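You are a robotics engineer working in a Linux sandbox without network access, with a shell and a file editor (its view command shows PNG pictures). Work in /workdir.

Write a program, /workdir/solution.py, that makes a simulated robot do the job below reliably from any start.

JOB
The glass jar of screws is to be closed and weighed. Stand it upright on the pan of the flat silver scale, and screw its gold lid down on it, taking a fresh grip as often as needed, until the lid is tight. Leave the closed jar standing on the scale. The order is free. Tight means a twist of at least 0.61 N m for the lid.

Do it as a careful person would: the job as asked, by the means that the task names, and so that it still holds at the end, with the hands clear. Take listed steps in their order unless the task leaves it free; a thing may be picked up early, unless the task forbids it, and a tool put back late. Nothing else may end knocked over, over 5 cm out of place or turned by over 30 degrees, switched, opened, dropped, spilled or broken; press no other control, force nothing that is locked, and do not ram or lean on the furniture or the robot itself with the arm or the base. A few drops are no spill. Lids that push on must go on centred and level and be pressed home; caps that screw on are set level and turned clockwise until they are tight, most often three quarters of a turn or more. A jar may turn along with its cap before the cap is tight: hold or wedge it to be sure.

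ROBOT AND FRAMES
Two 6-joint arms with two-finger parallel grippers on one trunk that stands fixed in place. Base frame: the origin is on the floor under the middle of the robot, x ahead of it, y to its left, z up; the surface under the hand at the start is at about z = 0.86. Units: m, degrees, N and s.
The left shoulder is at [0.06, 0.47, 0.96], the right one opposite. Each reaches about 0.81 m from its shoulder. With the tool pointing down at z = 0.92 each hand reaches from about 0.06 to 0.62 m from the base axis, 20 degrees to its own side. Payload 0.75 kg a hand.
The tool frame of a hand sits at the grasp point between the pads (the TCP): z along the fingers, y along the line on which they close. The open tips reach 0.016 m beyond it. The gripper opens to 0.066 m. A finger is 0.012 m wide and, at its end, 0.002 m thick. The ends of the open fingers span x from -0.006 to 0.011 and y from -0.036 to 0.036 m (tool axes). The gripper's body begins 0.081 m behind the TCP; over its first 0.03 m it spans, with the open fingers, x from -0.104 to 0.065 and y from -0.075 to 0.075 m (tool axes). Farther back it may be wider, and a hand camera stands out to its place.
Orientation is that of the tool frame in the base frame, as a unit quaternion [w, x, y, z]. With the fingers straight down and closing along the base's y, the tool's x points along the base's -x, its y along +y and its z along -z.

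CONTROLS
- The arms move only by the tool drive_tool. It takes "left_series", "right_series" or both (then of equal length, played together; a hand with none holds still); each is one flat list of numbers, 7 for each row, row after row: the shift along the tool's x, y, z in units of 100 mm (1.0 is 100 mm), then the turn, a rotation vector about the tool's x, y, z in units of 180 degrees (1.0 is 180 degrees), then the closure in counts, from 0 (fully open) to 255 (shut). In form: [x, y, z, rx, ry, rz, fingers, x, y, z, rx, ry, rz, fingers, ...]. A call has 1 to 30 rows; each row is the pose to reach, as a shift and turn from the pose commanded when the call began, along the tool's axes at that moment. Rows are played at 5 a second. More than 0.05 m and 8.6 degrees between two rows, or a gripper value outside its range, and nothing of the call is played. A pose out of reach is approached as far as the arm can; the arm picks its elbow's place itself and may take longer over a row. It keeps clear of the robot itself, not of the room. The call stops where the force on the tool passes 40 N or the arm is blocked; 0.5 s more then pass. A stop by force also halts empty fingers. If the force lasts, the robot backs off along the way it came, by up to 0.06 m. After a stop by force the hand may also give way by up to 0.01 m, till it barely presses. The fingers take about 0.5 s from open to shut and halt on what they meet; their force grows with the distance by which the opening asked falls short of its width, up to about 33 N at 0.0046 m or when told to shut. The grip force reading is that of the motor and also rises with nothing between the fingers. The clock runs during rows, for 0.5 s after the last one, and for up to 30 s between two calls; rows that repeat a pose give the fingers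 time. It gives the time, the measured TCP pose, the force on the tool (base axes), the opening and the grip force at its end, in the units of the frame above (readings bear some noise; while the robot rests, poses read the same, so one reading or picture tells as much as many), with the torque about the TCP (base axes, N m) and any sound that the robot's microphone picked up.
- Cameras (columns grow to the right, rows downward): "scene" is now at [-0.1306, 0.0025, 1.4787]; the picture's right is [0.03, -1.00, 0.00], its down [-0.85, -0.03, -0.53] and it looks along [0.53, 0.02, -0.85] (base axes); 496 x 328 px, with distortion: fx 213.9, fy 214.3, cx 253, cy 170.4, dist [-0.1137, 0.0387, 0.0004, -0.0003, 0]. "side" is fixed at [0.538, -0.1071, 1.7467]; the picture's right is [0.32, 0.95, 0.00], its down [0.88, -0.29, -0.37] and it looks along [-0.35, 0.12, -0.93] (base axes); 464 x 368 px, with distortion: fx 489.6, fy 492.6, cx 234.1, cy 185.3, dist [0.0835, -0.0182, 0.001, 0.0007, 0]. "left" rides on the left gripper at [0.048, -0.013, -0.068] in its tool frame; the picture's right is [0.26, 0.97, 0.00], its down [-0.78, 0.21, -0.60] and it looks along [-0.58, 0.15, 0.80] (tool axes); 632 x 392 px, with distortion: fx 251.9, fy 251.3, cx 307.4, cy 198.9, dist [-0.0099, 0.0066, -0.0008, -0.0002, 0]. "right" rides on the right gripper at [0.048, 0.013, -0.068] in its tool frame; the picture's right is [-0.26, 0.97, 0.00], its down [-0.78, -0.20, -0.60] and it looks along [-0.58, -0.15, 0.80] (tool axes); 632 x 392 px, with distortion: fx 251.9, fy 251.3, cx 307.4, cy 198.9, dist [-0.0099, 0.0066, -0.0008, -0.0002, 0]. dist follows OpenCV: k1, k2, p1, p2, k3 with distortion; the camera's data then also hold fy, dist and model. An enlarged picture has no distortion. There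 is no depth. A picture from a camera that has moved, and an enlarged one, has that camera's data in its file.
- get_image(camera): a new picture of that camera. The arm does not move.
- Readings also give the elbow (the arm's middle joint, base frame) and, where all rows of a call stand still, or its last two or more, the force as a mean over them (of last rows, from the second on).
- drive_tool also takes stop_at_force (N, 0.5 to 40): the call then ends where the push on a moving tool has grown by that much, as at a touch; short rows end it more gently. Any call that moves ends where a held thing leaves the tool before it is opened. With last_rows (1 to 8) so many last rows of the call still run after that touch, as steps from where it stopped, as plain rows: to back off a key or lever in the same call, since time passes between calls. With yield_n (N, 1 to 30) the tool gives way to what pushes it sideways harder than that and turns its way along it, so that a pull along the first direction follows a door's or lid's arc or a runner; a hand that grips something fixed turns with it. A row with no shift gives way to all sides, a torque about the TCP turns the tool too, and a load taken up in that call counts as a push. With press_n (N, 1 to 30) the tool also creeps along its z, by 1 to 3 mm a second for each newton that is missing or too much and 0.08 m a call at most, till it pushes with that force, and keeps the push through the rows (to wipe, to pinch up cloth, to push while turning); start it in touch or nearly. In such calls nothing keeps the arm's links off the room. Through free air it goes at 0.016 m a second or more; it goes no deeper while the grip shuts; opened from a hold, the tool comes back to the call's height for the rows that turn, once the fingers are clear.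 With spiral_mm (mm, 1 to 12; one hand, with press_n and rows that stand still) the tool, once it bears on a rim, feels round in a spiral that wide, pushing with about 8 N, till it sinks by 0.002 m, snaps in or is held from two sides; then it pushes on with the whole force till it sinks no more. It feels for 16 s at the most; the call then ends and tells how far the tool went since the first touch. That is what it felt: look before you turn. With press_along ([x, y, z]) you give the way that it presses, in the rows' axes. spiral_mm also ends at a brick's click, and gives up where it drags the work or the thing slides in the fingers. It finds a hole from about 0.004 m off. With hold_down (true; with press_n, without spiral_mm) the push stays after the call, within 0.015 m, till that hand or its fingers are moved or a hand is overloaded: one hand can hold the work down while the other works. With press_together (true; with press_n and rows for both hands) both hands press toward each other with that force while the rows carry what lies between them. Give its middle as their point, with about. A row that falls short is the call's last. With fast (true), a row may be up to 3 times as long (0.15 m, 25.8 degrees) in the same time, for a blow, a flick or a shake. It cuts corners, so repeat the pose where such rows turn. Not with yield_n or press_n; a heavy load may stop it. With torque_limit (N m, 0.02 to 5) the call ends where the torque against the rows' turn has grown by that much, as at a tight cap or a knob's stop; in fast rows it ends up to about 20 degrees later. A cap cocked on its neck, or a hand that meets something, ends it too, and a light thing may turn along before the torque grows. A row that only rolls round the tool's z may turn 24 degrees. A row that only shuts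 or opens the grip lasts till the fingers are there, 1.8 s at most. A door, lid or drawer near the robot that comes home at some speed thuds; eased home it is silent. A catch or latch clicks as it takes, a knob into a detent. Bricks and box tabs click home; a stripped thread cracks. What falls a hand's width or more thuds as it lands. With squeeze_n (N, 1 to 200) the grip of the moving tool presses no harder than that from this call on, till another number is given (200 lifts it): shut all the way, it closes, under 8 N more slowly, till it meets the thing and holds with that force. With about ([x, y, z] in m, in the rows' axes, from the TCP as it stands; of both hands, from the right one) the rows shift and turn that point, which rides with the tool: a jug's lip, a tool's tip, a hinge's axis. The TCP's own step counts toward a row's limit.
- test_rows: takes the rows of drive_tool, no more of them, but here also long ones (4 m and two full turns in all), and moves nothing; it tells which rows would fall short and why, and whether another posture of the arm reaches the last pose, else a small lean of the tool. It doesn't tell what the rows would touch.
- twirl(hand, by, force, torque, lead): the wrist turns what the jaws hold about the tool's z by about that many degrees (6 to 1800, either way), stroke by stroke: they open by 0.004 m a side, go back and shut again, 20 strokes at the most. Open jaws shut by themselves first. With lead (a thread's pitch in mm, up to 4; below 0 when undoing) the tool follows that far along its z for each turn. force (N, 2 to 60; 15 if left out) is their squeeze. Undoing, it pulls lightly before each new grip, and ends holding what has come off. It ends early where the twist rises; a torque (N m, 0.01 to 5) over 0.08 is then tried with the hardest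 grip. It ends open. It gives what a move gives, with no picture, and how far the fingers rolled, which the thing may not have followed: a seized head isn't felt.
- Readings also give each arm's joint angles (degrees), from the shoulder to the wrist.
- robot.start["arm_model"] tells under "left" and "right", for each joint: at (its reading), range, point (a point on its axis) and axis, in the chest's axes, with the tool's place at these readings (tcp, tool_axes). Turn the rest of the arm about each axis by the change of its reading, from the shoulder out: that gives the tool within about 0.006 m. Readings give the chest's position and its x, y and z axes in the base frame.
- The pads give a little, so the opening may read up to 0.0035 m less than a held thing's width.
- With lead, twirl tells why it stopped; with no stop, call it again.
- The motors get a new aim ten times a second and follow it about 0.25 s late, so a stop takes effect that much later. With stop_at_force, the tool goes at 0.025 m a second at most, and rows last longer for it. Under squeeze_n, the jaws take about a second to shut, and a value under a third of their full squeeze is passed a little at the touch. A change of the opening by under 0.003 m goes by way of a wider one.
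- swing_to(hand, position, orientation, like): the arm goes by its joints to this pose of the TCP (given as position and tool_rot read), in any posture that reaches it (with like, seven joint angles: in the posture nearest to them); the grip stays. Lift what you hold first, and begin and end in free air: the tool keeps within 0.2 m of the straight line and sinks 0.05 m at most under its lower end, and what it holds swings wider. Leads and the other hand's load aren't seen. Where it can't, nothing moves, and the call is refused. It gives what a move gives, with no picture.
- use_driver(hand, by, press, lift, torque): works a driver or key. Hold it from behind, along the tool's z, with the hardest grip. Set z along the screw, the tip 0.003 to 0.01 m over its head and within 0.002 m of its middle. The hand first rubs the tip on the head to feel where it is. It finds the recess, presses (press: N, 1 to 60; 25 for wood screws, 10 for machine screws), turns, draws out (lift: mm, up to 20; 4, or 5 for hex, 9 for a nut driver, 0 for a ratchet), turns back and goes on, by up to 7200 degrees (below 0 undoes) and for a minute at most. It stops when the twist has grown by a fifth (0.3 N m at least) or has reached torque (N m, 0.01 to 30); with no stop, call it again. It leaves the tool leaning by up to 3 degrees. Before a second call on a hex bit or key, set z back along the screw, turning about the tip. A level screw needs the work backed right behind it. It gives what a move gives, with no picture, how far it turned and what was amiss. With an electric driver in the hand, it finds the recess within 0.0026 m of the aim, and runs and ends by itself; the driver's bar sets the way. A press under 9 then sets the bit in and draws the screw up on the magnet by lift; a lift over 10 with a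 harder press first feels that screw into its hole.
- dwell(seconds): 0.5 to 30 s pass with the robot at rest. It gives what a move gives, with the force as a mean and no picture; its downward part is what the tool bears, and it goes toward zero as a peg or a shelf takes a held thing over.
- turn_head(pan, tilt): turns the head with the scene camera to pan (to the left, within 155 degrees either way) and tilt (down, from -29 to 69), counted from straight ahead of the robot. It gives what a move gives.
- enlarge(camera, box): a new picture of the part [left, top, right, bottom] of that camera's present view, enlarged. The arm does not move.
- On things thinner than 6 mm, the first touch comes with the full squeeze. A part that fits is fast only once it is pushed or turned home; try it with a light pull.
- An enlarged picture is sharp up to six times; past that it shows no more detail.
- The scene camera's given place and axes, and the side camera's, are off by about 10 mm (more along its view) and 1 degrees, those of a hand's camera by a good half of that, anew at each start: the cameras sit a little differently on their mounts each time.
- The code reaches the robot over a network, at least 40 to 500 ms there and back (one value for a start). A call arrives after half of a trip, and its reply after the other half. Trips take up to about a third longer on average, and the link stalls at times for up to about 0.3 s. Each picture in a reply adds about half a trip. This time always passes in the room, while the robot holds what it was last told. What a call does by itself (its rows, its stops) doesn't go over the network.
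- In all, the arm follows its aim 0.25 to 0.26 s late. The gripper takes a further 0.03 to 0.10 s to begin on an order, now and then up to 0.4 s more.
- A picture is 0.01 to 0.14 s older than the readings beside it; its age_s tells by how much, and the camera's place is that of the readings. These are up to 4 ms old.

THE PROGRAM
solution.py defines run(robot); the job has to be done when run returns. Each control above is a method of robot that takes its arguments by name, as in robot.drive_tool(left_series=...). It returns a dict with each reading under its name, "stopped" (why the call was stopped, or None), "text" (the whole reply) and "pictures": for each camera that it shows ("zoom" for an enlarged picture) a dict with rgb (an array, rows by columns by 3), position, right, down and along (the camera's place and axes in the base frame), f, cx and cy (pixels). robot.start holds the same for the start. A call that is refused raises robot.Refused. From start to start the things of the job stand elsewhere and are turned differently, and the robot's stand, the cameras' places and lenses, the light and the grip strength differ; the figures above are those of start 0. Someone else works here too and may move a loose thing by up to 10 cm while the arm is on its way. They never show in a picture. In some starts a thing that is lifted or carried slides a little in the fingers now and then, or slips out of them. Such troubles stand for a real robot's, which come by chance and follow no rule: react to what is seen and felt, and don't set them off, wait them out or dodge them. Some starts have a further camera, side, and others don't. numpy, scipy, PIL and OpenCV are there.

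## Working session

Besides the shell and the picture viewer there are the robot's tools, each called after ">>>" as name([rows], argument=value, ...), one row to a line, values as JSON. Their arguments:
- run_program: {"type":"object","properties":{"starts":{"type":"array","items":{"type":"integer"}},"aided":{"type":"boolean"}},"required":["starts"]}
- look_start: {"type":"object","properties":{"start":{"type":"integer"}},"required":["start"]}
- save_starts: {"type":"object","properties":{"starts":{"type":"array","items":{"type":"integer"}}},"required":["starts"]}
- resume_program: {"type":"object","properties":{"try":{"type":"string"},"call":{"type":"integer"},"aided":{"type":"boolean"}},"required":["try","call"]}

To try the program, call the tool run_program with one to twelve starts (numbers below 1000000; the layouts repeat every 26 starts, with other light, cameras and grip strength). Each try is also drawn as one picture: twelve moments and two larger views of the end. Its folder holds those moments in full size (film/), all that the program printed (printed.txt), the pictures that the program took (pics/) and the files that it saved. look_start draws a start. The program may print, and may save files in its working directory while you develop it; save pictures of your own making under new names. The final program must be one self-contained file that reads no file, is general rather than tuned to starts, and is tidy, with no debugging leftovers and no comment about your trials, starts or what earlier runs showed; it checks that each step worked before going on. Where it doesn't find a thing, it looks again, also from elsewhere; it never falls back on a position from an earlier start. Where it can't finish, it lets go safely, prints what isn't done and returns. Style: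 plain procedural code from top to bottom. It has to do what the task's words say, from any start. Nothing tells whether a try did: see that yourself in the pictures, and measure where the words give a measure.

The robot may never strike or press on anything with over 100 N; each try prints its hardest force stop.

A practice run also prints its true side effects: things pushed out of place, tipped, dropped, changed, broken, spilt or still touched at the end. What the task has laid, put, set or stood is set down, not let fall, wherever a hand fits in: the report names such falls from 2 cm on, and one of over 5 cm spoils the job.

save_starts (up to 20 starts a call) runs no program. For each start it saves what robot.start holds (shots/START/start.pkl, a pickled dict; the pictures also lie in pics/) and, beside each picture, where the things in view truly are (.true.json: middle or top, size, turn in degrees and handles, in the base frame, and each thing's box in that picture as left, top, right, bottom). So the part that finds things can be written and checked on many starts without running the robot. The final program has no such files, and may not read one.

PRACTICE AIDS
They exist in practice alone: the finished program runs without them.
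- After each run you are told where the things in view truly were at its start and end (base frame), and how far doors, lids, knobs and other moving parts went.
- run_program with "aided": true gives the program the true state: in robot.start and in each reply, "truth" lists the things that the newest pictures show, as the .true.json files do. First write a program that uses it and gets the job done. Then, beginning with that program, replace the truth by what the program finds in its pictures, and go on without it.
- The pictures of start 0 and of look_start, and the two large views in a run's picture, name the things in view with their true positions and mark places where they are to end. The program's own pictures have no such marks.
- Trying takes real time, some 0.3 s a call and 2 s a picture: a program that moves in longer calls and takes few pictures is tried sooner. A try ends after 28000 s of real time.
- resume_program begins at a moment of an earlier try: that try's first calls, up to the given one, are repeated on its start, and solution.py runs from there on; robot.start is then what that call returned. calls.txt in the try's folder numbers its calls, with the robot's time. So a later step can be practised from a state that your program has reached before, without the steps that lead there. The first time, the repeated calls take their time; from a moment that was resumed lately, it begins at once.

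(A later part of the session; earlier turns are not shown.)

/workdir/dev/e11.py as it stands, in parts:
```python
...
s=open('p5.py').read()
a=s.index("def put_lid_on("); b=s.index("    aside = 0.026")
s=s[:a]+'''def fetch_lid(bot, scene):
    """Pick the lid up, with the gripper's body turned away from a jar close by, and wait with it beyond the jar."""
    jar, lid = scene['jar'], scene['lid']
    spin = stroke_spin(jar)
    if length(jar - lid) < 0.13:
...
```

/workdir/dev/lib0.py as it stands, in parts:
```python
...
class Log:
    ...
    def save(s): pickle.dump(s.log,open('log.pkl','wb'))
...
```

>>> run_program(starts=[246,247,248,249,250,251,252,253,254,255,256,257], aided=false)

```text
start 246: the program ran to its end; ended at 341 s after 219 calls; force stops 0; side effects: none; picture: runs/031_start246/film.png
truly, at the start (base frame, m): screw jar middle [0.313, -0.183, 0.906], turned -97.0 degrees; kitchen scale pan top [0.418, 0.1, 0.878], turned -90.0 degrees; kitchen scale tare button middle [0.314, 0.045, 0.879], slid to -0.0 (shut 0.0, open 0.002); lid middle [0.3, -0.07, 0.867], turned -90.0 degrees; kitchen scale middle [0.4, 0.1, 0.869], turned -90.0 degrees; test card middle [0.31, 0.275, 0.86], turned 0.0 degrees; short rail clamp middle [0.595, -0.403, 0.866], turned -81.0 degrees; long rail clamp middle [0.593, -0.43, 0.866], turned -90.0 degrees; relay socket middle [0.618, -0.355, 0.869], turned -89.0 degrees; relay socket middle [0.637, -0.362, 0.885], turned -50.0 degrees; relay socket middle [0.632, -0.423, 0.885], turned -70.0 degrees; relay socket middle [0.644, -0.439, 0.899], turned 117.0 degrees; relay socket middle [0.63, -0.419, 0.869], turned -67.0 degrees; label roll middle [0.6, 0.0, 0.886], turned -90.0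 degrees; relay socket middle [0.667, -0.363, 0.897], turned -106.0 degrees; grey terminal block with a red wire middle [0.594, -0.499, 0.864], turned -90.0 degrees
truly, at the end (base frame, m): screw jar middle [0.413, 0.102, 0.924], turned -74.0 degrees; kitchen scale pan top [0.418, 0.1, 0.878], turned -90.0 degrees; test card middle [0.31, 0.275, 0.86], turned 0.0 degrees; rubber stamp middle [0.6, 0.26, 0.899], turned -80.0 degrees; microfibre cloth middle [0.412, 0.498, 0.863], its own corners [[0.287, 0.626, 0.863], [0.282, 0.382, 0.864], [0.529, 0.376, 0.863], [0.533, 0.619, 0.864]], 100% lying open; lid middle [0.413, 0.102, 0.967], turned 92.0 degrees; kitchen scale middle [0.4, 0.1, 0.869], turned -90.0 degrees; dryer heat dial middle [0.731, 0.4, 0.986], turned to -50.0 degrees (shut -50.0, open 50.0); ink pad middle [0.685, 0.27, 0.866], turned -90.0 degrees; dryer heat switch middle [0.726, 0.4, 0.915], turned to -25.0 degrees (shut -25.0, open 25.0); kitchen scale tare button middle [0.314, 0.045, 0.879], slid to -0.0 (shut 0.0, open 0.002); printer power switch middle [0.707, 0.124, 0.945], turned to -25.0 degrees (shut -25.0, open 25.0); dryer door middle [0.73, 0.547, 0.988], turned to 0.0 degrees (shut 0.0, open 110.0); long rail clamp middle [0.593, -0.43, 0.866], turned -90.0 degrees; short rail clamp middle [0.595, -0.403, 0.866], turned -81.0 degrees; grey terminal block with a red wire middle [0.594, -0.499, 0.864], turned -90.0 degrees
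truly, parts that move: kitchen scale tare button slides from 0 (shut) to 2 (open) mm: -0 at the start, -0 to -0 on the way, -0 at the end; dryer heat dial turns from -50 (shut) to 50 (open) degrees: -50 at the start, -50 to -50 on the way, -50 at the end; dryer heat switch turns from -25 (shut) to 25 (open) degrees: -25 at the start, -25 to -25 on the way, -25 at the end; printer power switch turns from -25 (shut) to 25 (open) degrees: -25 at the start, -25 to -25 on the way, -25 at the end; dryer door turns from 0 (shut) to 110 (open) degrees: 0 at the start, 0 to 0 on the way, 0 at the end; print key slides from 0 (shut) to 4 (open) mm: -0 at the start, -0 to -0 on the way, -0 at the end; printer lid turns from 0 (shut) to 105 (open) degrees: -0 at the start, -0 to -0 on the way, -0 at the end; grey push button cap slides from 0 (shut) to 5 (open) mm: -0 at the start, -0 to -0 on the way, -0 at the end
The lid is tight: the wrist read 0.96 N m.
The closed jar stands on the scale.

start 247: the program ran to its end; ended at 434 s after 269 calls; force stops 0; side effects: none; picture: runs/031_start247/film.png
truly, at the start (base frame, m): screw jar middle [0.425, -0.046, 0.906], turned -157.0 degrees; kitchen scale pan top [0.418, 0.1, 0.878], turned -90.0 degrees; kitchen scale tare button middle [0.314, 0.045, 0.879], slid to -0.0 (shut 0.0, open 0.002); lid middle [0.3, -0.07, 0.867], turned -90.0 degrees; kitchen scale middle [0.4, 0.1, 0.869], turned -90.0 degrees; test card middle [0.31, 0.275, 0.86], turned 0.0 degrees; label roll middle [0.6, 0.0, 0.886], turned -90.0 degrees; rubber stamp middle [0.6, 0.26, 0.899], turned -80.0 degrees; relay socket middle [0.618, -0.355, 0.869], turned -89.0 degrees; relay socket middle [0.637, -0.361, 0.885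], turned -50.0 degrees; short rail clamp middle [0.595, -0.403, 0.866], turned -81.0 degrees
truly, at the end (base frame, m): screw jar middle [0.404, 0.115, 0.924], turned -146.0 degrees; kitchen scale pan top [0.418, 0.1, 0.878], turned -90.0 degrees; microfibre cloth middle [0.412, 0.498, 0.863], its own corners [[0.287, 0.626, 0.863], [0.282, 0.382, 0.864], [0.529, 0.376, 0.863], [0.533, 0.619, 0.864]], 100% lying open; rubber stamp middle [0.6, 0.26, 0.899], turned -80.0 degrees; test card middle [0.31, 0.275, 0.86], turned 0.0 degrees; lid middle [0.404, 0.115, 0.967], turned -4.0 degrees; dryer heat dial middle [0.731, 0.4, 0.986], turned to -50.0 degrees (shut -50.0, open 50.0); ink pad middle [0.685, 0.27, 0.866], turned -90.0 degrees; dryer heat switch middle [0.726, 0.4, 0.915], turned to -25.0 degrees (shut -25.0, open 25.0); kitchen scale middle [0.4, 0.1, 0.869], turned -90.0 degrees; dryer door middle [0.729, 0.548, 0.988], turned to 0.0 degrees (shut 0.0, open 110.0); printer power switch middle [0.707, 0.124, 0.945], turned to -25.0 degrees (shut -25.0, open 25.0); long rail clamp middle [0.593, -0.43, 0.866], turned -90.0 degrees; kitchen scale tare button middle [0.314, 0.045, 0.879], slid to -0.0 (shut 0.0, open 0.002); short rail clamp middle [0.595, -0.403, 0.866], turned -81.0 degrees; grey terminal block with a red wire middle [0.594, -0.499, 0.864], turned -90.0 degrees
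truly, parts that move: kitchen scale tare button slides from 0 (shut) to 2 (open) mm: -0 at the start, -0 to -0 on the way, -0 at the end; dryer heat switch turns from -25 (shut) to 25 (open) degrees: -25 at the start, -25 to -25 on the way, -25 at the end; dryer door turns from 0 (shut) to 110 (open) degrees: 0 at the start, 0 to 0 on the way, 0 at the end; printer power switch turns from -25 (shut) to 25 (open) degrees: -25 at the start, -25 to -25 on the way, -25 at the end; dryer heat dial turns from -50 (shut) to 50 (open) degrees: -50 at the start, -50 to -50 on the way, -50 at the end; print key slides from 0 (shut) to 4 (open) mm: -0 at the start, -0 to -0 on the way, -0 at the end; printer lid turns from 0 (shut) to 105 (open) degrees: -0 at the start, -0 to -0 on the way, -0 at the end
The lid is tight: the wrist read 0.90 N m.
The closed jar stands on the scale.

start 248: the program ran to its end; ended at 323 s after 242 calls; force stops 0; side effects: none; picture: runs/031_start248/film.png
truly, at the start (base frame, m): screw jar middle [0.307, -0.194, 0.906], turned 76.0 degrees; kitchen scale pan top [0.418, 0.15, 0.878], turned -90.0 degrees; kitchen scale tare button middle [0.314, 0.095, 0.879], slid to -0.0 (shut 0.0, open 0.002); lid middle [0.3, -0.02, 0.867], turned -90.0 degrees; kitchen scale middle [0.4, 0.15, 0.869], turned -90.0 degrees; test card middle [0.31, 0.325, 0.86], turned 0.0 degrees; label roll middle [0.6, 0.05, 0.886], turned -90.0 degrees; short rail clamp middle [0.595, -0.353, 0.866], turned -81.0 degrees; relay socket middle [0.618, -0.305, 0.869], turned -89.0 degrees; long rail clamp middle [0.593, -0.38, 0.866], turned -90.0 degrees; relay socket middle [0.637, -0.311, 0.885], turned -50.0 degrees
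truly, at the end (base frame, m): screw jar middle [0.421, 0.15, 0.924], turned 101.0 degrees; kitchen scale pan top [0.418, 0.15, 0.878], turned -90.0 degrees; lid middle [0.421, 0.15, 0.967], turned 3.0 degrees; test card middle [0.31, 0.325, 0.86], turned 0.0 degrees; rubber stamp middle [0.6, 0.31, 0.899], turned -80.0 degrees; kitchen scale middle [0.4, 0.15, 0.869], turned -90.0 degrees; microfibre cloth middle [0.412, 0.548, 0.863], its own corners [[0.287, 0.676, 0.863], [0.282, 0.432, 0.864], [0.529, 0.426, 0.863], [0.533, 0.669, 0.864]], 100% lying open; ink pad middle [0.685, 0.32, 0.866], turned -90.0 degrees; kitchen scale tare button middle [0.314, 0.095, 0.879], slid to -0.0 (shut 0.0, open 0.002); dryer heat dial middle [0.731, 0.45, 0.986], turned to -50.0 degrees (shut -50.0, open 50.0); printer power switch middle [0.707, 0.174, 0.945], turned to -25.0 degrees (shut -25.0, open 25.0); label roll middle [0.6, 0.05, 0.886], turned -90.0 degrees; print key middle [0.712, 0.11, 0.935], slid to -0.0 (shut 0.0, open 0.004); long rail clamp middle [0.593, -0.38, 0.866], turned -90.0 degrees; grey terminal block with a red wire middle [0.594, -0.449, 0.864], turned -90.0 degrees; short rail clamp middle [0.595, -0.353, 0.866], turned -81.0 degrees
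truly, parts that move: kitchen scale tare button slides from 0 (shut) to 2 (open) mm: -0 at the start, -0 to -0 on the way, -0 at the end; dryer heat dial turns from -50 (shut) to 50 (open) degrees: -50 at the start, -50 to -50 on the way, -50 at the end; printer power switch turns from -25 (shut) to 25 (open) degrees: -25 at the start, -25 to -25 on the way, -25 at the end; print key slides from 0 (shut) to 4 (open) mm: -0 at the start, -0 to -0 on the way, -0 at the end; dryer door turns from 0 (shut) to 110 (open) degrees: 0 at the start, 0 to 0 on the way, 0 at the end; dryer heat switch turns from -25 (shut) to 25 (open) degrees: -25 at the start, -25 to -25 on the way, -25 at the end; printer lid turns from 0 (shut) to 105 (open) degrees: -0 at the start, -0 to -0 on the way, -0 at the end
The lid is tight: the wrist read 1.01 N m.
The closed jar stands on the scale.

start 249: the program ran to its end; ended at 384 s after 277 calls; force stops 0; side effects: none; picture: runs/031_start249/film.png
truly, at the start (base frame, m): screw jar middle [0.396, -0.242, 0.906], turned -135.0 degrees; kitchen scale pan top [0.468, 0.05, 0.878], turned -90.0 degrees; kitchen scale tare button middle [0.364, -0.005, 0.879], slid to -0.0 (shut 0.0, open 0.002); lid middle [0.35, -0.12, 0.867], turned -90.0 degrees; kitchen scale middle [0.45, 0.05, 0.869], turned -90.0 degrees; test card middle [0.36, 0.225, 0.86], turned 0.0 degrees; label roll middle [0.65, -0.05, 0.886], turned -90.0 degrees; relay socket middle [0.668, -0.405, 0.869], turned -89.0 degrees; short rail clamp middle [0.645, -0.453, 0.866], turned -81.0 degrees
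truly, at the end (base frame, m): screw jar middle [0.471, 0.046, 0.924], turned -106.0 degrees; kitchen scale pan top [0.468, 0.05, 0.878], turned -90.0 degrees; microfibre cloth middle [0.462, 0.448, 0.863], its own corners [[0.337, 0.576, 0.863], [0.332, 0.332, 0.864], [0.579, 0.326, 0.863], [0.583, 0.569, 0.864]], 100% lying open; test card middle [0.36, 0.225, 0.86], turned 0.0 degrees; rubber stamp middle [0.65, 0.21, 0.899], turned -80.0 degrees; lid middle [0.471, 0.046, 0.967], turned 81.0 degrees; kitchen scale middle [0.45, 0.05, 0.869], turned -90.0 degrees; dryer heat dial middle [0.781, 0.35, 0.986], turned to -50.0 degrees (shut -50.0, open 50.0); ink pad middle [0.735, 0.22, 0.866], turned -90.0 degrees; dryer door middle [0.779, 0.498, 0.988], turned to 0.0 degrees (shut 0.0, open 110.0); kitchen scale tare button middle [0.364, -0.005, 0.879], slid to -0.0 (shut 0.0, open 0.002); long rail clamp middle [0.643, -0.48, 0.866], turned -90.0 degrees; short rail clamp middle [0.645, -0.453, 0.866], turned -81.0 degrees; printer power switch middle [0.757, 0.074, 0.945], turned to -25.0 degrees (shut -25.0, open 25.0); relay socket middle [0.668, -0.405, 0.869], turned -89.0 degrees; grey terminal block with a red wire middle [0.644, -0.549, 0.864], turned -90.0 degrees
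truly, parts that move: kitchen scale tare button slides from 0 (shut) to 2 (open) mm: -0 at the start, -0 to -0 on the way, -0 at the end; dryer heat dial turns from -50 (shut) to 50 (open) degrees: -50 at the start, -50 to -50 on the way, -50 at the end; dryer door turns from 0 (shut) to 110 (open) degrees: 0 at the start, 0 to 0 on the way, 0 at the end; printer power switch turns from -25 (shut) to 25 (open) degrees: -25 at the start, -25 to -25 on the way, -25 at the end; print key slides from 0 (shut) to 4 (open) mm: -0 at the start, -0 to -0 on the way, -0 at the end; grey push button cap slides from 0 (shut) to 5 (open) mm: -0 at the start, -0 to -0 on the way, -0 at the end; printer lid turns from 0 (shut) to 105 (open) degrees: -0 at the start, -0 to -0 on the way, -0 at the end
The lid is tight: the wrist read 0.95 N m.
The closed jar stands on the scale.

start 250: the program ran to its end; ended at 373 s after 308 calls; force stops 0; side effects: none; picture: runs/031_start250/film.png
truly, at the start (base frame, m): screw jar middle [0.429, -0.248, 0.906], turned 30.0 degrees; kitchen scale pan top [0.468, 0.1, 0.878], turned -90.0 degrees; kitchen scale tare button middle [0.364, 0.045, 0.879], slid to -0.0 (shut 0.0, open 0.002); lid middle [0.35, -0.07, 0.867], turned -90.0 degrees; kitchen scale middle [0.45, 0.1, 0.869], turned -90.0 degrees; test card middle [0.36, 0.275, 0.86], turned 0.0 degrees; label roll middle [0.65, 0.0, 0.886], turned -90.0 degrees
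truly, at the end (base frame, m): screw jar middle [0.474, 0.099, 0.924], turned 55.0 degrees; kitchen scale pan top [0.468, 0.1, 0.878], turned -90.0 degrees; test card middle [0.36, 0.275, 0.86], turned 0.0 degrees; lid middle [0.474, 0.099, 0.967], turned 94.0 degrees; microfibre cloth middle [0.462, 0.498, 0.863], its own corners [[0.337, 0.626, 0.863], [0.332, 0.382, 0.864], [0.579, 0.376, 0.863], [0.583, 0.619, 0.864]], 100% lying open; rubber stamp middle [0.65, 0.26, 0.899], turned -80.0 degrees; kitchen scale middle [0.45, 0.1, 0.869], turned -90.0 degrees; kitchen scale tare button middle [0.364, 0.045, 0.879], slid to -0.0 (shut 0.0, open 0.002); ink pad middle [0.735, 0.27, 0.866], turned -90.0 degrees; dryer heat dial middle [0.781, 0.4, 0.986], turned to -50.0 degrees (shut -50.0, open 50.0); printer power switch middle [0.757, 0.124, 0.945], turned to -25.0 degrees (shut -25.0, open 25.0); long rail clamp middle [0.643, -0.43, 0.866], turned -90.0 degrees; dryer door middle [0.779, 0.548, 0.988], turned to 0.0 degrees (shut 0.0, open 110.0); short rail clamp middle [0.645, -0.403, 0.866], turned -81.0 degrees; label roll middle [0.65, 0.0, 0.886], turned -90.0 degrees; grey terminal block with a red wire middle [0.644, -0.499, 0.864], turned -90.0 degrees
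truly, parts that move: kitchen scale tare button slides from 0 (shut) to 2 (open) mm: -0 at the start, -0 to -0 on the way, -0 at the end; dryer heat dial turns from -50 (shut) to 50 (open) degrees: -50 at the start, -50 to -50 on the way, -50 at the end; printer power switch turns from -25 (shut) to 25 (open) degrees: -25 at the start, -25 to -25 on the way, -25 at the end; dryer door turns from 0 (shut) to 110 (open) degrees: 0 at the start, 0 to 0 on the way, 0 at the end; print key slides from 0 (shut) to 4 (open) mm: -0 at the start, -0 to -0 on the way, -0 at the end; grey push button cap slides from 0 (shut) to 5 (open) mm: -0 at the start, -0 to -0 on the way, -0 at the end; printer lid turns from 0 (shut) to 105 (open) degrees: -0 at the start, -0 to -0 on the way, -0 at the end
The lid is tight: the wrist read 1.00 N m.
Trouble: the jar has slipped
The closed jar stands on the scale.

start 251: the program ran to its end; ended at 616 s after 460 calls; force stops 0; side effects: none; picture: runs/031_start251/film.png
truly, at the start (base frame, m): screw jar middle [0.485, -0.031, 0.906], turned -140.0 degrees; kitchen scale pan top [0.418, 0.15, 0.878], turned -90.0 degrees; kitchen scale tare button middle [0.314, 0.095, 0.879], slid to -0.0 (shut 0.0, open 0.002); kitchen scale middle [0.4, 0.15, 0.869], turned -90.0 degrees; lid middle [0.3, -0.02, 0.867], turned -90.0 degrees; test card middle [0.31, 0.325, 0.86], turned 0.0 degrees; label roll middle [0.6, 0.05, 0.886], turned -90.0 degrees; rubber stamp middle [0.6, 0.31, 0.899], turned -80.0 degrees
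truly, at the end (base frame, m): screw jar middle [0.417, 0.146, 0.924], turned -112.0 degrees; kitchen scale pan top [0.418, 0.15, 0.878], turned -90.0 degrees; lid middle [0.417, 0.146, 0.967], turned 13.0 degrees; test card middle [0.31, 0.325, 0.86], turned 0.0 degrees; rubber stamp middle [0.6, 0.31, 0.899], turned -80.0 degrees; kitchen scale middle [0.4, 0.15, 0.869], turned -90.0 degrees; microfibre cloth middle [0.412, 0.548, 0.863], its own corners [[0.287, 0.676, 0.863], [0.282, 0.432, 0.864], [0.529, 0.426, 0.863], [0.533, 0.669, 0.864]], 100% lying open; ink pad middle [0.685, 0.32, 0.866], turned -90.0 degrees; kitchen scale tare button middle [0.314, 0.095, 0.879], slid to -0.0 (shut 0.0, open 0.002); printer power switch middle [0.707, 0.174, 0.945], turned to -25.0 degrees (shut -25.0, open 25.0); dryer heat dial middle [0.731, 0.45, 0.986], turned to -50.0 degrees (shut -50.0, open 50.0); dryer heat switch middle [0.726, 0.45, 0.915], turned to -25.0 degrees (shut -25.0, open 25.0); label roll middle [0.6, 0.05, 0.886], turned -90.0 degrees; print key middle [0.712, 0.11, 0.935], slid to -0.0 (shut 0.0, open 0.004); long rail clamp middle [0.593, -0.38, 0.866], turned -90.0 degrees; grey terminal block with a red wire middle [0.594, -0.449, 0.864], turned -90.0 degrees
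truly, parts that move: kitchen scale tare button slides from 0 (shut) to 2 (open) mm: -0 at the start, -0 to -0 on the way, -0 at the end; printer power switch turns from -25 (shut) to 25 (open) degrees: -25 at the start, -25 to -25 on the way, -25 at the end; dryer heat dial turns from -50 (shut) to 50 (open) degrees: -50 at the start, -50 to -50 on the way, -50 at the end; dryer heat switch turns from -25 (shut) to 25 (open) degrees: -25 at the start, -25 to -25 on the way, -25 at the end; print key slides from 0 (shut) to 4 (open) mm: -0 at the start, -0 to -0 on the way, -0 at the end; dryer door turns from 0 (shut) to 110 (open) degrees: 0 at the start, 0 to 0 on the way, 0 at the end; printer lid turns from 0 (shut) to 105 (open) degrees: -0 at the start, -0 to -0 on the way, -0 at the end
Trouble: the lid does not sit on the neck
The lid is tight: the wrist read 0.99 N m.
Trouble: the jar has slipped
Trouble: the jar has slipped
The closed jar stands on the scale.

start 252: the program ran to its end; ended at 456 s after 295 calls; force stops 0; side effects: none; picture: runs/031_start252/film.png
truly, at the start (base frame, m): screw jar middle [0.444, -0.218, 0.906], turned 71.0 degrees; kitchen scale pan top [0.418, 0.1, 0.878], turned -90.0 degrees; microfibre cloth middle [0.412, 0.498, 0.863], its own corners [[0.287, 0.626, 0.863], [0.282, 0.382, 0.864], [0.529, 0.376, 0.863], [0.533, 0.619, 0.864]], 100% lying open; lid middle [0.3, -0.07, 0.867], turned -90.0 degrees; test card middle [0.31, 0.275, 0.86], turned 0.0 degrees; dryer door middle [0.729, 0.548, 0.988], turned to 0.0 degrees (shut 0.0, open 110.0); dryer heat dial middle [0.731, 0.4, 0.986], turned to -50.0 degrees (shut -50.0, open 50.0); rubber stamp middle [0.6, 0.26, 0.899], turned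 -80.0 degrees; kitchen scale tare button middle [0.314, 0.045, 0.879], slid to -0.0 (shut 0.0, open 0.002); short rail clamp middle [0.595, -0.403, 0.866], turned -81.0 degrees; relay socket middle [0.618, -0.355, 0.869], turned -89.0 degrees; dryer heat switch middle [0.726, 0.4, 0.915], turned to -25.0 degrees (shut -25.0, open 25.0); relay socket middle [0.637, -0.361, 0.885], turned -50.0 degrees; long rail clamp middle [0.593, -0.43, 0.866], turned -90.0 degrees; relay socket middle [0.632, -0.423, 0.885], turned -70.0 degrees; relay socket middle [0.667, -0.363, 0.897], turned -106.0 degrees
truly, at the end (base frame, m): screw jar middle [0.425, 0.096, 0.924], turned 91.0 degrees; kitchen scale pan top [0.418, 0.1, 0.878], turned -90.0 degrees; test card middle [0.31, 0.275, 0.86], turned 0.0 degrees; rubber stamp middle [0.6, 0.26, 0.899], turned -80.0 degrees; lid middle [0.425, 0.096, 0.967], turned 43.0 degrees; microfibre cloth middle [0.412, 0.498, 0.863], its own corners [[0.287, 0.626, 0.863], [0.282, 0.382, 0.864], [0.529, 0.376, 0.863], [0.533, 0.619, 0.864]], 100% lying open; kitchen scale middle [0.4, 0.1, 0.869], turned -90.0 degrees; ink pad middle [0.685, 0.27, 0.866], turned -90.0 degrees; dryer heat dial middle [0.731, 0.4, 0.986], turned to -50.0 degrees (shut -50.0, open 50.0); dryer heat switch middle [0.726, 0.4, 0.915], turned to -25.0 degrees (shut -25.0, open 25.0); kitchen scale tare button middle [0.314, 0.045, 0.879], slid to -0.0 (shut 0.0, open 0.002); dryer door middle [0.729, 0.548, 0.988], turned to 0.0 degrees (shut 0.0, open 110.0); long rail clamp middle [0.593, -0.43, 0.866], turned -90.0 degrees; short rail clamp middle [0.595, -0.403, 0.866], turned -81.0 degrees; grey terminal block with a red wire middle [0.594, -0.499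, 0.864], turned -90.0 degrees; label roll middle [0.6, 0.0, 0.886], turned -90.0 degrees
truly, parts that move: dryer door turns from 0 (shut) to 110 (open) degrees: 0 at the start, 0 to 0 on the way, 0 at the end; dryer heat dial turns from -50 (shut) to 50 (open) degrees: -50 at the start, -50 to -50 on the way, -50 at the end; kitchen scale tare button slides from 0 (shut) to 2 (open) mm: -0 at the start, -0 to -0 on the way, -0 at the end; dryer heat switch turns from -25 (shut) to 25 (open) degrees: -25 at the start, -25 to -25 on the way, -25 at the end; print key slides from 0 (shut) to 4 (open) mm: -0 at the start, -0 to -0 on the way, -0 at the end; printer lid turns from 0 (shut) to 105 (open) degrees: -0 at the start, -0 to -0 on the way, -0 at the end; grey push button cap slides from 0 (shut) to 5 (open) mm: -0 at the start, -0 to -0 on the way, -0 at the end; printer power switch turns from -25 (shut) to 25 (open) degrees: -25 at the start, -25 to -25 on the way, -25 at the end
The lid is tight: the wrist read 0.91 N m.
Trouble: the jar has slipped
The closed jar stands on the scale.

start 253: the program ran to its end; ended at 513 s after 298 calls; force stops 0; side effects: none; picture: runs/031_start253/film.png
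truly, at the start (base frame, m): screw jar middle [0.443, -0.107, 0.906], turned -173.0 degrees; kitchen scale pan top [0.418, 0.05, 0.878], turned -90.0 degrees; kitchen scale tare button middle [0.314, -0.005, 0.879], slid to -0.0 (shut 0.0, open 0.002); kitchen scale middle [0.4, 0.05, 0.869], turned -90.0 degrees; lid middle [0.3, -0.12, 0.867], turned -90.0 degrees; test card middle [0.31, 0.225, 0.86], turned 0.0 degrees; label roll middle [0.6, -0.05, 0.886], turned -90.0 degrees; relay socket middle [0.618, -0.405, 0.869], turned -89.0 degrees; short rail clamp middle [0.595, -0.453, 0.866], turned -81.0 degrees; rubber stamp middle [0.6, 0.21, 0.899], turned -80.0 degrees; relay socket middle [0.637, -0.411, 0.885], turned -50.0 degrees; long rail clamp middle [0.593, -0.48, 0.866], turned -90.0 degrees; relay socket middle [0.667, -0.413, 0.897], turned -106.0 degrees; relay socket middle [0.632, -0.473, 0.885], turned -70.0 degrees; relay socket middle [0.668, -0.404, 0.869], turned -89.0 degrees; relay socket middle [0.63, -0.469, 0.869], turned -67.0 degrees
truly, at the end (base frame, m): screw jar middle [0.424, 0.048, 0.924], turned -164.0 degrees; kitchen scale pan top [0.418, 0.05, 0.878], turned -90.0 degrees; microfibre cloth middle [0.412, 0.448, 0.863], its own corners [[0.287, 0.576, 0.863], [0.282, 0.332, 0.864], [0.529, 0.326, 0.863], [0.533, 0.569, 0.864]], 100% lying open; test card middle [0.31, 0.225, 0.86], turned 0.0 degrees; rubber stamp middle [0.6, 0.21, 0.899], turned -80.0 degrees; lid middle [0.424, 0.048, 0.967], turned 43.0 degrees; dryer heat dial middle [0.731, 0.35, 0.986], turned to -50.0 degrees (shut -50.0, open 50.0); dryer heat switch middle [0.726, 0.35, 0.915], turned to -25.0 degrees (shut -25.0, open 25.0); ink pad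 middle [0.685, 0.22, 0.866], turned -90.0 degrees; kitchen scale middle [0.4, 0.05, 0.869], turned -90.0 degrees; dryer door middle [0.729, 0.498, 0.988], turned to 0.0 degrees (shut 0.0, open 110.0); printer power switch middle [0.707, 0.074, 0.945], turned to -25.0 degrees (shut -25.0, open 25.0); kitchen scale tare button middle [0.314, -0.005, 0.879], slid to -0.0 (shut 0.0, open 0.002); long rail clamp middle [0.593, -0.48, 0.866], turned -90.0 degrees; short rail clamp middle [0.595, -0.453, 0.866], turned -81.0 degrees; relay socket middle [0.618, -0.405, 0.869], turned -89.0 degrees
truly, parts that move: kitchen scale tare button slides from 0 (shut) to 2 (open) mm: -0 at the start, -0 to -0 on the way, -0 at the end; dryer heat dial turns from -50 (shut) to 50 (open) degrees: -50 at the start, -50 to -50 on the way, -50 at the end; dryer heat switch turns from -25 (shut) to 25 (open) degrees: -25 at the start, -25 to -25 on the way, -25 at the end; dryer door turns from 0 (shut) to 110 (open) degrees: 0 at the start, 0 to 0 on the way, 0 at the end; printer power switch turns from -25 (shut) to 25 (open) degrees: -25 at the start, -25 to -25 on the way, -25 at the end; print key slides from 0 (shut) to 4 (open) mm: -0 at the start, -0 to -0 on the way, -0 at the end; printer lid turns from 0 (shut) to 105 (open) degrees: -0 at the start, -0 to -0 on the way, -0 at the end
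The lid is tight: the wrist read 0.92 N m.
Trouble: the jar has slipped
The closed jar stands on the scale.

start 254: the program ran to its end; ended at 298 s after 222 calls; force stops 0; side effects: none; picture: runs/031_start254/film.png
truly, at the start (base frame, m): screw jar middle [0.262, -0.159, 0.906], turned -145.0 degrees; kitchen scale pan top [0.418, 0.1, 0.878], turned -90.0 degrees; kitchen scale tare button middle [0.314, 0.045, 0.879], slid to -0.0 (shut 0.0, open 0.002); lid middle [0.3, -0.07, 0.867], turned -90.0 degrees; kitchen scale middle [0.4, 0.1, 0.869], turned -90.0 degrees; test card middle [0.31, 0.275, 0.86], turned 0.0 degrees; label roll middle [0.6, 0.0, 0.886], turned -90.0 degrees; short rail clamp middle [0.595, -0.403, 0.866], turned -81.0 degrees; relay socket middle [0.618, -0.355, 0.869], turned -89.0 degrees; long rail clamp middle [0.593, -0.43, 0.866], turned -90.0 degrees; relay socket middle [0.637, -0.362, 0.885], turned -50.0 degrees; relay socket middle [0.632, -0.423, 0.885], turned -70.0 degrees; relay socket middle [0.667, -0.363, 0.897], turned -106.0 degrees; relay socket middle [0.644, -0.439, 0.899], turned 117.0 degrees; relay socket middle [0.63, -0.419, 0.869], turned -67.0 degrees; rubber stamp middle [0.6, 0.26, 0.899], turned -80.0 degrees
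truly, at the end (base frame, m): screw jar middle [0.416, 0.102, 0.924], turned -117.0 degrees; kitchen scale pan top [0.418, 0.1, 0.878], turned -90.0 degrees; test card middle [0.31, 0.275, 0.86], turned 0.0 degrees; microfibre cloth middle [0.412, 0.498, 0.863], its own corners [[0.287, 0.626, 0.863], [0.282, 0.382, 0.864], [0.529, 0.376, 0.863], [0.533, 0.619, 0.864]], 100% lying open; rubber stamp middle [0.6, 0.26, 0.899], turned -80.0 degrees; lid middle [0.416, 0.102, 0.967], turned 97.0 degrees; kitchen scale middle [0.4, 0.1, 0.869], turned -90.0 degrees; dryer heat dial middle [0.731, 0.4, 0.986], turned to -50.0 degrees (shut -50.0, open 50.0); ink pad middle [0.685, 0.27, 0.866], turned -90.0 degrees; kitchen scale tare button middle [0.314, 0.045, 0.879], slid to -0.0 (shut 0.0, open 0.002); printer power switch middle [0.707, 0.124, 0.945], turned to -25.0 degrees (shut -25.0, open 25.0); dryer door middle [0.73, 0.547, 0.988], turned to 0.0 degrees (shut 0.0, open 110.0); long rail clamp middle [0.593, -0.43, 0.866], turned -90.0 degrees; short rail clamp middle [0.595, -0.403, 0.866], turned -81.0 degrees; grey terminal block with a red wire middle [0.594, -0.499, 0.864], turned -90.0 degrees; relay socket middle [0.644, -0.439, 0.899], turned 117.0 degrees
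truly, parts that move: kitchen scale tare button slides from 0 (shut) to 2 (open) mm: -0 at the start, -0 to -0 on the way, -0 at the end; dryer heat dial turns from -50 (shut) to 50 (open) degrees: -50 at the start, -50 to -50 on the way, -50 at the end; printer power switch turns from -25 (shut) to 25 (open) degrees: -25 at the start, -25 to -25 on the way, -25 at the end; dryer door turns from 0 (shut) to 110 (open) degrees: 0 at the start, 0 to 0 on the way, 0 at the end; print key slides from 0 (shut) to 4 (open) mm: -0 at the start, -0 to -0 on the way, -0 at the end; printer lid turns from 0 (shut) to 105 (open) degrees: -0 at the start, -0 to -0 on the way, -0 at the end; grey push button cap slides from 0 (shut) to 5 (open) mm: -0 at the start, -0 to -0 on the way, -0 at the end; dryer heat switch turns from -25 (shut) to 25 (open) degrees: -25 at the start, -25 to -25 on the way, -25 at the end
The lid is tight: the wrist read 0.93 N m.
The closed jar stands on the scale.

start 255: the program ran to its end; ended at 334 s after 270 calls; force stops 0; side effects: none; picture: runs/031_start255/film.png
truly, at the start (base frame, m): screw jar middle [0.417, 0.009, 0.906], turned 25.0 degrees; kitchen scale pan top [0.418, 0.15, 0.878], turned -90.0 degrees; kitchen scale tare button middle [0.314, 0.095, 0.879], slid to -0.0 (shut 0.0, open 0.002); lid middle [0.3, -0.02, 0.867], turned -90.0 degrees; kitchen scale middle [0.4, 0.15, 0.869], turned -90.0 degrees; test card middle [0.31, 0.325, 0.86], turned 0.0 degrees; rubber stamp middle [0.6, 0.31, 0.899], turned -80.0 degrees; label roll middle [0.6, 0.05, 0.886], turned -90.0 degrees; printer power switch middle [0.707, 0.174, 0.945], turned to -25.0 degrees (shut -25.0, open 25.0)
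truly, at the end (base frame, m): screw jar middle [0.417, 0.148, 0.924], turned 42.0 degrees; kitchen scale pan top [0.418, 0.15, 0.878], turned -90.0 degrees; lid middle [0.417, 0.148, 0.967], turned 78.0 degrees; test card middle [0.31, 0.325, 0.86], turned 0.0 degrees; rubber stamp middle [0.6, 0.31, 0.899], turned -80.0 degrees; kitchen scale middle [0.4, 0.15, 0.869], turned -90.0 degrees; microfibre cloth middle [0.412, 0.548, 0.863], its own corners [[0.287, 0.676, 0.863], [0.282, 0.432, 0.864], [0.529, 0.426, 0.863], [0.533, 0.669, 0.864]], 100% lying open; ink pad middle [0.685, 0.32, 0.866], turned -90.0 degrees; kitchen scale tare button middle [0.314, 0.095, 0.879], slid to -0.0 (shut 0.0, open 0.002); dryer heat dial middle [0.731, 0.45, 0.986], turned to -50.0 degrees (shut -50.0, open 50.0); printer power switch middle [0.707, 0.174, 0.945], turned to -25.0 degrees (shut -25.0, open 25.0); dryer heat switch middle [0.726, 0.45, 0.915], turned to -25.0 degrees (shut -25.0, open 25.0); label roll middle [0.6, 0.05, 0.886], turned -90.0 degrees; print key middle [0.712, 0.11, 0.935], slid to -0.0 (shut 0.0, open 0.004); long rail clamp middle [0.593, -0.38, 0.866], turned -90.0 degrees; grey terminal block with a red wire middle [0.594, -0.449, 0.864], turned -90.0 degrees
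truly, parts that move: kitchen scale tare button slides from 0 (shut) to 2 (open) mm: -0 at the start, -0 to -0 on the way, -0 at the end; printer power switch turns from -25 (shut) to 25 (open) degrees: -25 at the start, -25 to -25 on the way, -25 at the end; dryer heat dial turns from -50 (shut) to 50 (open) degrees: -50 at the start, -50 to -50 on the way, -50 at the end; dryer heat switch turns from -25 (shut) to 25 (open) degrees: -25 at the start, -25 to -25 on the way, -25 at the end; print key slides from 0 (shut) to 4 (open) mm: -0 at the start, -0 to -0 on the way, -0 at the end; dryer door turns from 0 (shut) to 110 (open) degrees: 0 at the start, 0 to 0 on the way, 0 at the end; printer lid turns from 0 (shut) to 105 (open) degrees: -0 at the start, -0 to -0 on the way, -0 at the end
Trouble: the right arm stopped: stopped in row 11 (right hand): the held thing left the tool; the commanded pose is now the measured one
The lid is tight: the wrist read 0.91 N m.
The closed jar stands on the scale.

start 256: the program ran to its end; ended at 362 s after 228 calls; force stops 0; side effects: none; picture: runs/031_start256/film.png
truly, at the start (base frame, m): screw jar middle [0.396, -0.151, 0.906], turned -104.0 degrees; kitchen scale pan top [0.418, 0.1, 0.878], turned -90.0 degrees; kitchen scale tare button middle [0.314, 0.045, 0.879], slid to -0.0 (shut 0.0, open 0.002); kitchen scale middle [0.4, 0.1, 0.869], turned -90.0 degrees; lid middle [0.3, -0.07, 0.867], turned -90.0 degrees; test card middle [0.31, 0.275, 0.86], turned 0.0 degrees; label roll middle [0.6, 0.0, 0.886], turned -90.0 degrees; rubber stamp middle [0.6, 0.26, 0.899], turned -80.0 degrees
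truly, at the end (base frame, m): screw jar middle [0.418, 0.105, 0.924], turned -99.0 degrees; kitchen scale pan top [0.418, 0.1, 0.878], turned -90.0 degrees; test card middle [0.31, 0.275, 0.86], turned 0.0 degrees; lid middle [0.418, 0.105, 0.967], turned 27.0 degrees; rubber stamp middle [0.6, 0.26, 0.899], turned -80.0 degrees; microfibre cloth middle [0.412, 0.498, 0.863], its own corners [[0.287, 0.626, 0.863], [0.282, 0.382, 0.864], [0.529, 0.376, 0.863], [0.533, 0.619, 0.864]], 100% lying open; kitchen scale middle [0.4, 0.1, 0.869], turned -90.0 degrees; ink pad middle [0.685, 0.27, 0.866], turned -90.0 degrees; dryer heat dial middle [0.731, 0.4, 0.986], turned to -50.0 degrees (shut -50.0, open 50.0); dryer heat switch middle [0.726, 0.4, 0.915], turned to -25.0 degrees (shut -25.0, open 25.0); kitchen scale tare button middle [0.314, 0.045, 0.879], slid to -0.0 (shut 0.0, open 0.002); printer power switch middle [0.707, 0.124, 0.945], turned to -25.0 degrees (shut -25.0, open 25.0); long rail clamp middle [0.593, -0.43, 0.866], turned -90.0 degrees; dryer door middle [0.73, 0.547, 0.988], turned to 0.0 degrees (shut 0.0, open 110.0); short rail clamp middle [0.595, -0.403, 0.866], turned -81.0 degrees; grey terminal block with a red wire middle [0.594, -0.499, 0.864], turned -90.0 degrees
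truly, parts that move: kitchen scale tare button slides from 0 (shut) to 2 (open) mm: -0 at the start, -0 to -0 on the way, -0 at the end; dryer heat dial turns from -50 (shut) to 50 (open) degrees: -50 at the start, -50 to -50 on the way, -50 at the end; dryer heat switch turns from -25 (shut) to 25 (open) degrees: -25 at the start, -25 to -25 on the way, -25 at the end; printer power switch turns from -25 (shut) to 25 (open) degrees: -25 at the start, -25 to -25 on the way, -25 at the end; dryer door turns from 0 (shut) to 110 (open) degrees: 0 at the start, 0 to 0 on the way, 0 at the end; print key slides from 0 (shut) to 4 (open) mm: -0 at the start, -0 to -0 on the way, -0 at the end; front feed roller turns from 0 (shut) to 360 (open) degrees: -0.2 at the start, -0.2 to -0.2 on the way, -0.2 at the end; printer lid turns from 0 (shut) to 105 (open) degrees: -0 at the start, -0 to -0 on the way, -0 at the end
The lid is tight: the wrist read 1.13 N m.
The closed jar stands on the scale.

start 257: the program ran to its end; ended at 320 s after 232 calls; force stops 0; side effects: none; picture: runs/031_start257/film.png
truly, at the start (base frame, m): screw jar middle [0.327, -0.185, 0.906], turned -163.0 degrees; kitchen scale pan top [0.418, 0.1, 0.878], turned -90.0 degrees; microfibre cloth middle [0.412, 0.498, 0.863], its own corners [[0.287, 0.626, 0.863], [0.282, 0.382, 0.864], [0.529, 0.376, 0.863], [0.533, 0.619, 0.864]], 100% lying open; test card middle [0.31, 0.275, 0.86], turned 0.0 degrees; lid middle [0.3, -0.07, 0.867], turned -90.0 degrees; short rail clamp middle [0.595, -0.403, 0.866], turned -81.0 degrees; long rail clamp middle [0.593, -0.43, 0.866], turned -90.0 degrees; relay socket middle [0.618, -0.355, 0.869], turned -89.0 degrees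; dryer door middle [0.73, 0.547, 0.988], turned to 0.0 degrees (shut 0.0, open 110.0); dryer heat dial middle [0.731, 0.4, 0.986], turned to -50.0 degrees (shut -50.0, open 50.0); rubber stamp middle [0.6, 0.26, 0.899], turned -80.0 degrees; relay socket middle [0.637, -0.362, 0.885], turned -50.0 degrees; relay socket middle [0.632, -0.423, 0.885], turned -70.0 degrees; relay socket middle [0.644, -0.439, 0.899], turned 117.0 degrees; relay socket middle [0.63, -0.419, 0.869], turned -67.0 degrees; relay socket middle [0.667, -0.363, 0.897], turned -106.0 degrees
truly, at the end (base frame, m): screw jar middle [0.416, 0.105, 0.924], turned -142.0 degrees; kitchen scale pan top [0.418, 0.1, 0.878], turned -90.0 degrees; test card middle [0.31, 0.275, 0.86], turned 0.0 degrees; rubber stamp middle [0.6, 0.26, 0.899], turned -80.0 degrees; lid middle [0.416, 0.105, 0.967], turned 84.0 degrees; microfibre cloth middle [0.412, 0.498, 0.863], its own corners [[0.287, 0.626, 0.863], [0.282, 0.382, 0.864], [0.529, 0.376, 0.863], [0.533, 0.619, 0.864]], 100% lying open; kitchen scale middle [0.4, 0.1, 0.869], turned -90.0 degrees; dryer heat dial middle [0.731, 0.4, 0.986], turned to -50.0 degrees (shut -50.0, open 50.0); ink pad middle [0.685, 0.27, 0.866], turned -90.0 degrees; dryer heat switch middle [0.726, 0.4, 0.915], turned to -25.0 degrees (shut -25.0, open 25.0); kitchen scale tare button middle [0.314, 0.045, 0.879], slid to -0.0 (shut 0.0, open 0.002); dryer door middle [0.73, 0.547, 0.988], turned to 0.0 degrees (shut 0.0, open 110.0); long rail clamp middle [0.593, -0.43, 0.866], turned -90.0 degrees; short rail clamp middle [0.595, -0.403, 0.866], turned -81.0 degrees; grey terminal block with a red wire middle [0.594, -0.499, 0.864], turned -90.0 degrees; relay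 socket middle [0.632, -0.423, 0.885], turned -70.0 degrees
truly, parts that move: dryer door turns from 0 (shut) to 110 (open) degrees: 0 at the start, 0 to 0 on the way, 0 at the end; dryer heat dial turns from -50 (shut) to 50 (open) degrees: -50 at the start, -50 to -50 on the way, -50 at the end; dryer heat switch turns from -25 (shut) to 25 (open) degrees: -25 at the start, -25 to -25 on the way, -25 at the end; kitchen scale tare button slides from 0 (shut) to 2 (open) mm: -0 at the start, -0 to -0 on the way, -0 at the end; print key slides from 0 (shut) to 4 (open) mm: -0 at the start, -0 to -0 on the way, -0 at the end; printer lid turns from 0 (shut) to 105 (open) degrees: -0 at the start, -0 to -0 on the way, -0 at the end; grey push button cap slides from 0 (shut) to 5 (open) mm: -0 at the start, -0 to -0 on the way, -0 at the end; printer power switch turns from -25 (shut) to 25 (open) degrees: -25 at the start, -25 to -25 on the way, -25 at the end
The lid is tight: the wrist read 1.09 N m.
The closed jar stands on the scale.
```

```bash
cd /workdir/runs; python3 - <<'EOF'
from PIL import Image,ImageDraw
import glob
W=Image.new('RGB',(1280,800))
def put(f,i,t):
    m=Image.open(f).convert('RGB'); w,h=m.size
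    m=m.crop((int(w*.1),int(h*.15),int(w*.75),int(h*.77))).resize((320,200)); ImageDraw.Draw(m).text((3,3),t,fill='red'); W.paste(m,(320*(i%4),200*(i//4)))
for i,d in enumerate(sorted(glob.glob('031_*'))): put(sorted(glob.glob(d+'/film/*'))[-1],i,d[-3:]+' end')
F=sorted(glob.glob('031_start255/film/*')); S=sorted(glob.glob('031_start255/pics/*scene.png'))
print([f[-11:] for f in F],[s[-13:] for s in S])
for i,f in enumerate(S[1:5]): put(f,12+i,'255 survey %d'%(i+1))
W.save('/workdir/dev/a.png')
EOF
grep turn_head 031_start255/calls.txt | tr '\n' ';'; md5sum ../solution.py 031_start257/solution.py
```

```text
['m/00_0s.png', '/01_25s.png', '/02_43s.png', '/03_64s.png', '/04_85s.png', '05_105s.png', '06_127s.png', '07_160s.png', '08_199s.png', '09_251s.png', '10_283s.png', '11_334s.png'] ['000_scene.png', '006_scene.png', '040_scene.png', '087_scene.png', '209_scene.png', '297_scene.png']
4 12.4 s turn_head;33 45.8 s turn_head;72 92.0 s turn_head;177 252.2 s turn_head;261 332.0 s turn_head;9d01b42f06a58a154d82672b86a514ee  ../solution.py
9d01b42f06a58a154d82672b86a514ee  031_start257/solution.py
```

View /workdir/dev/a.png

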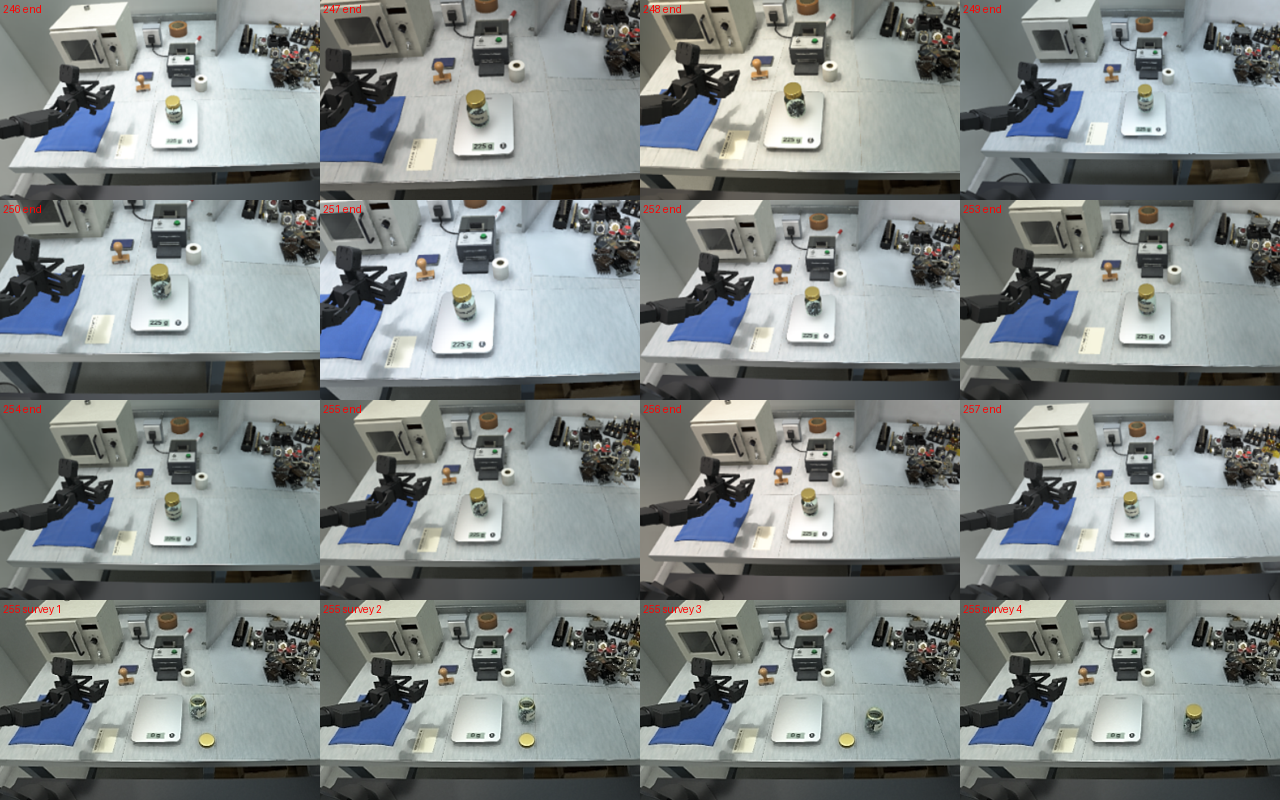

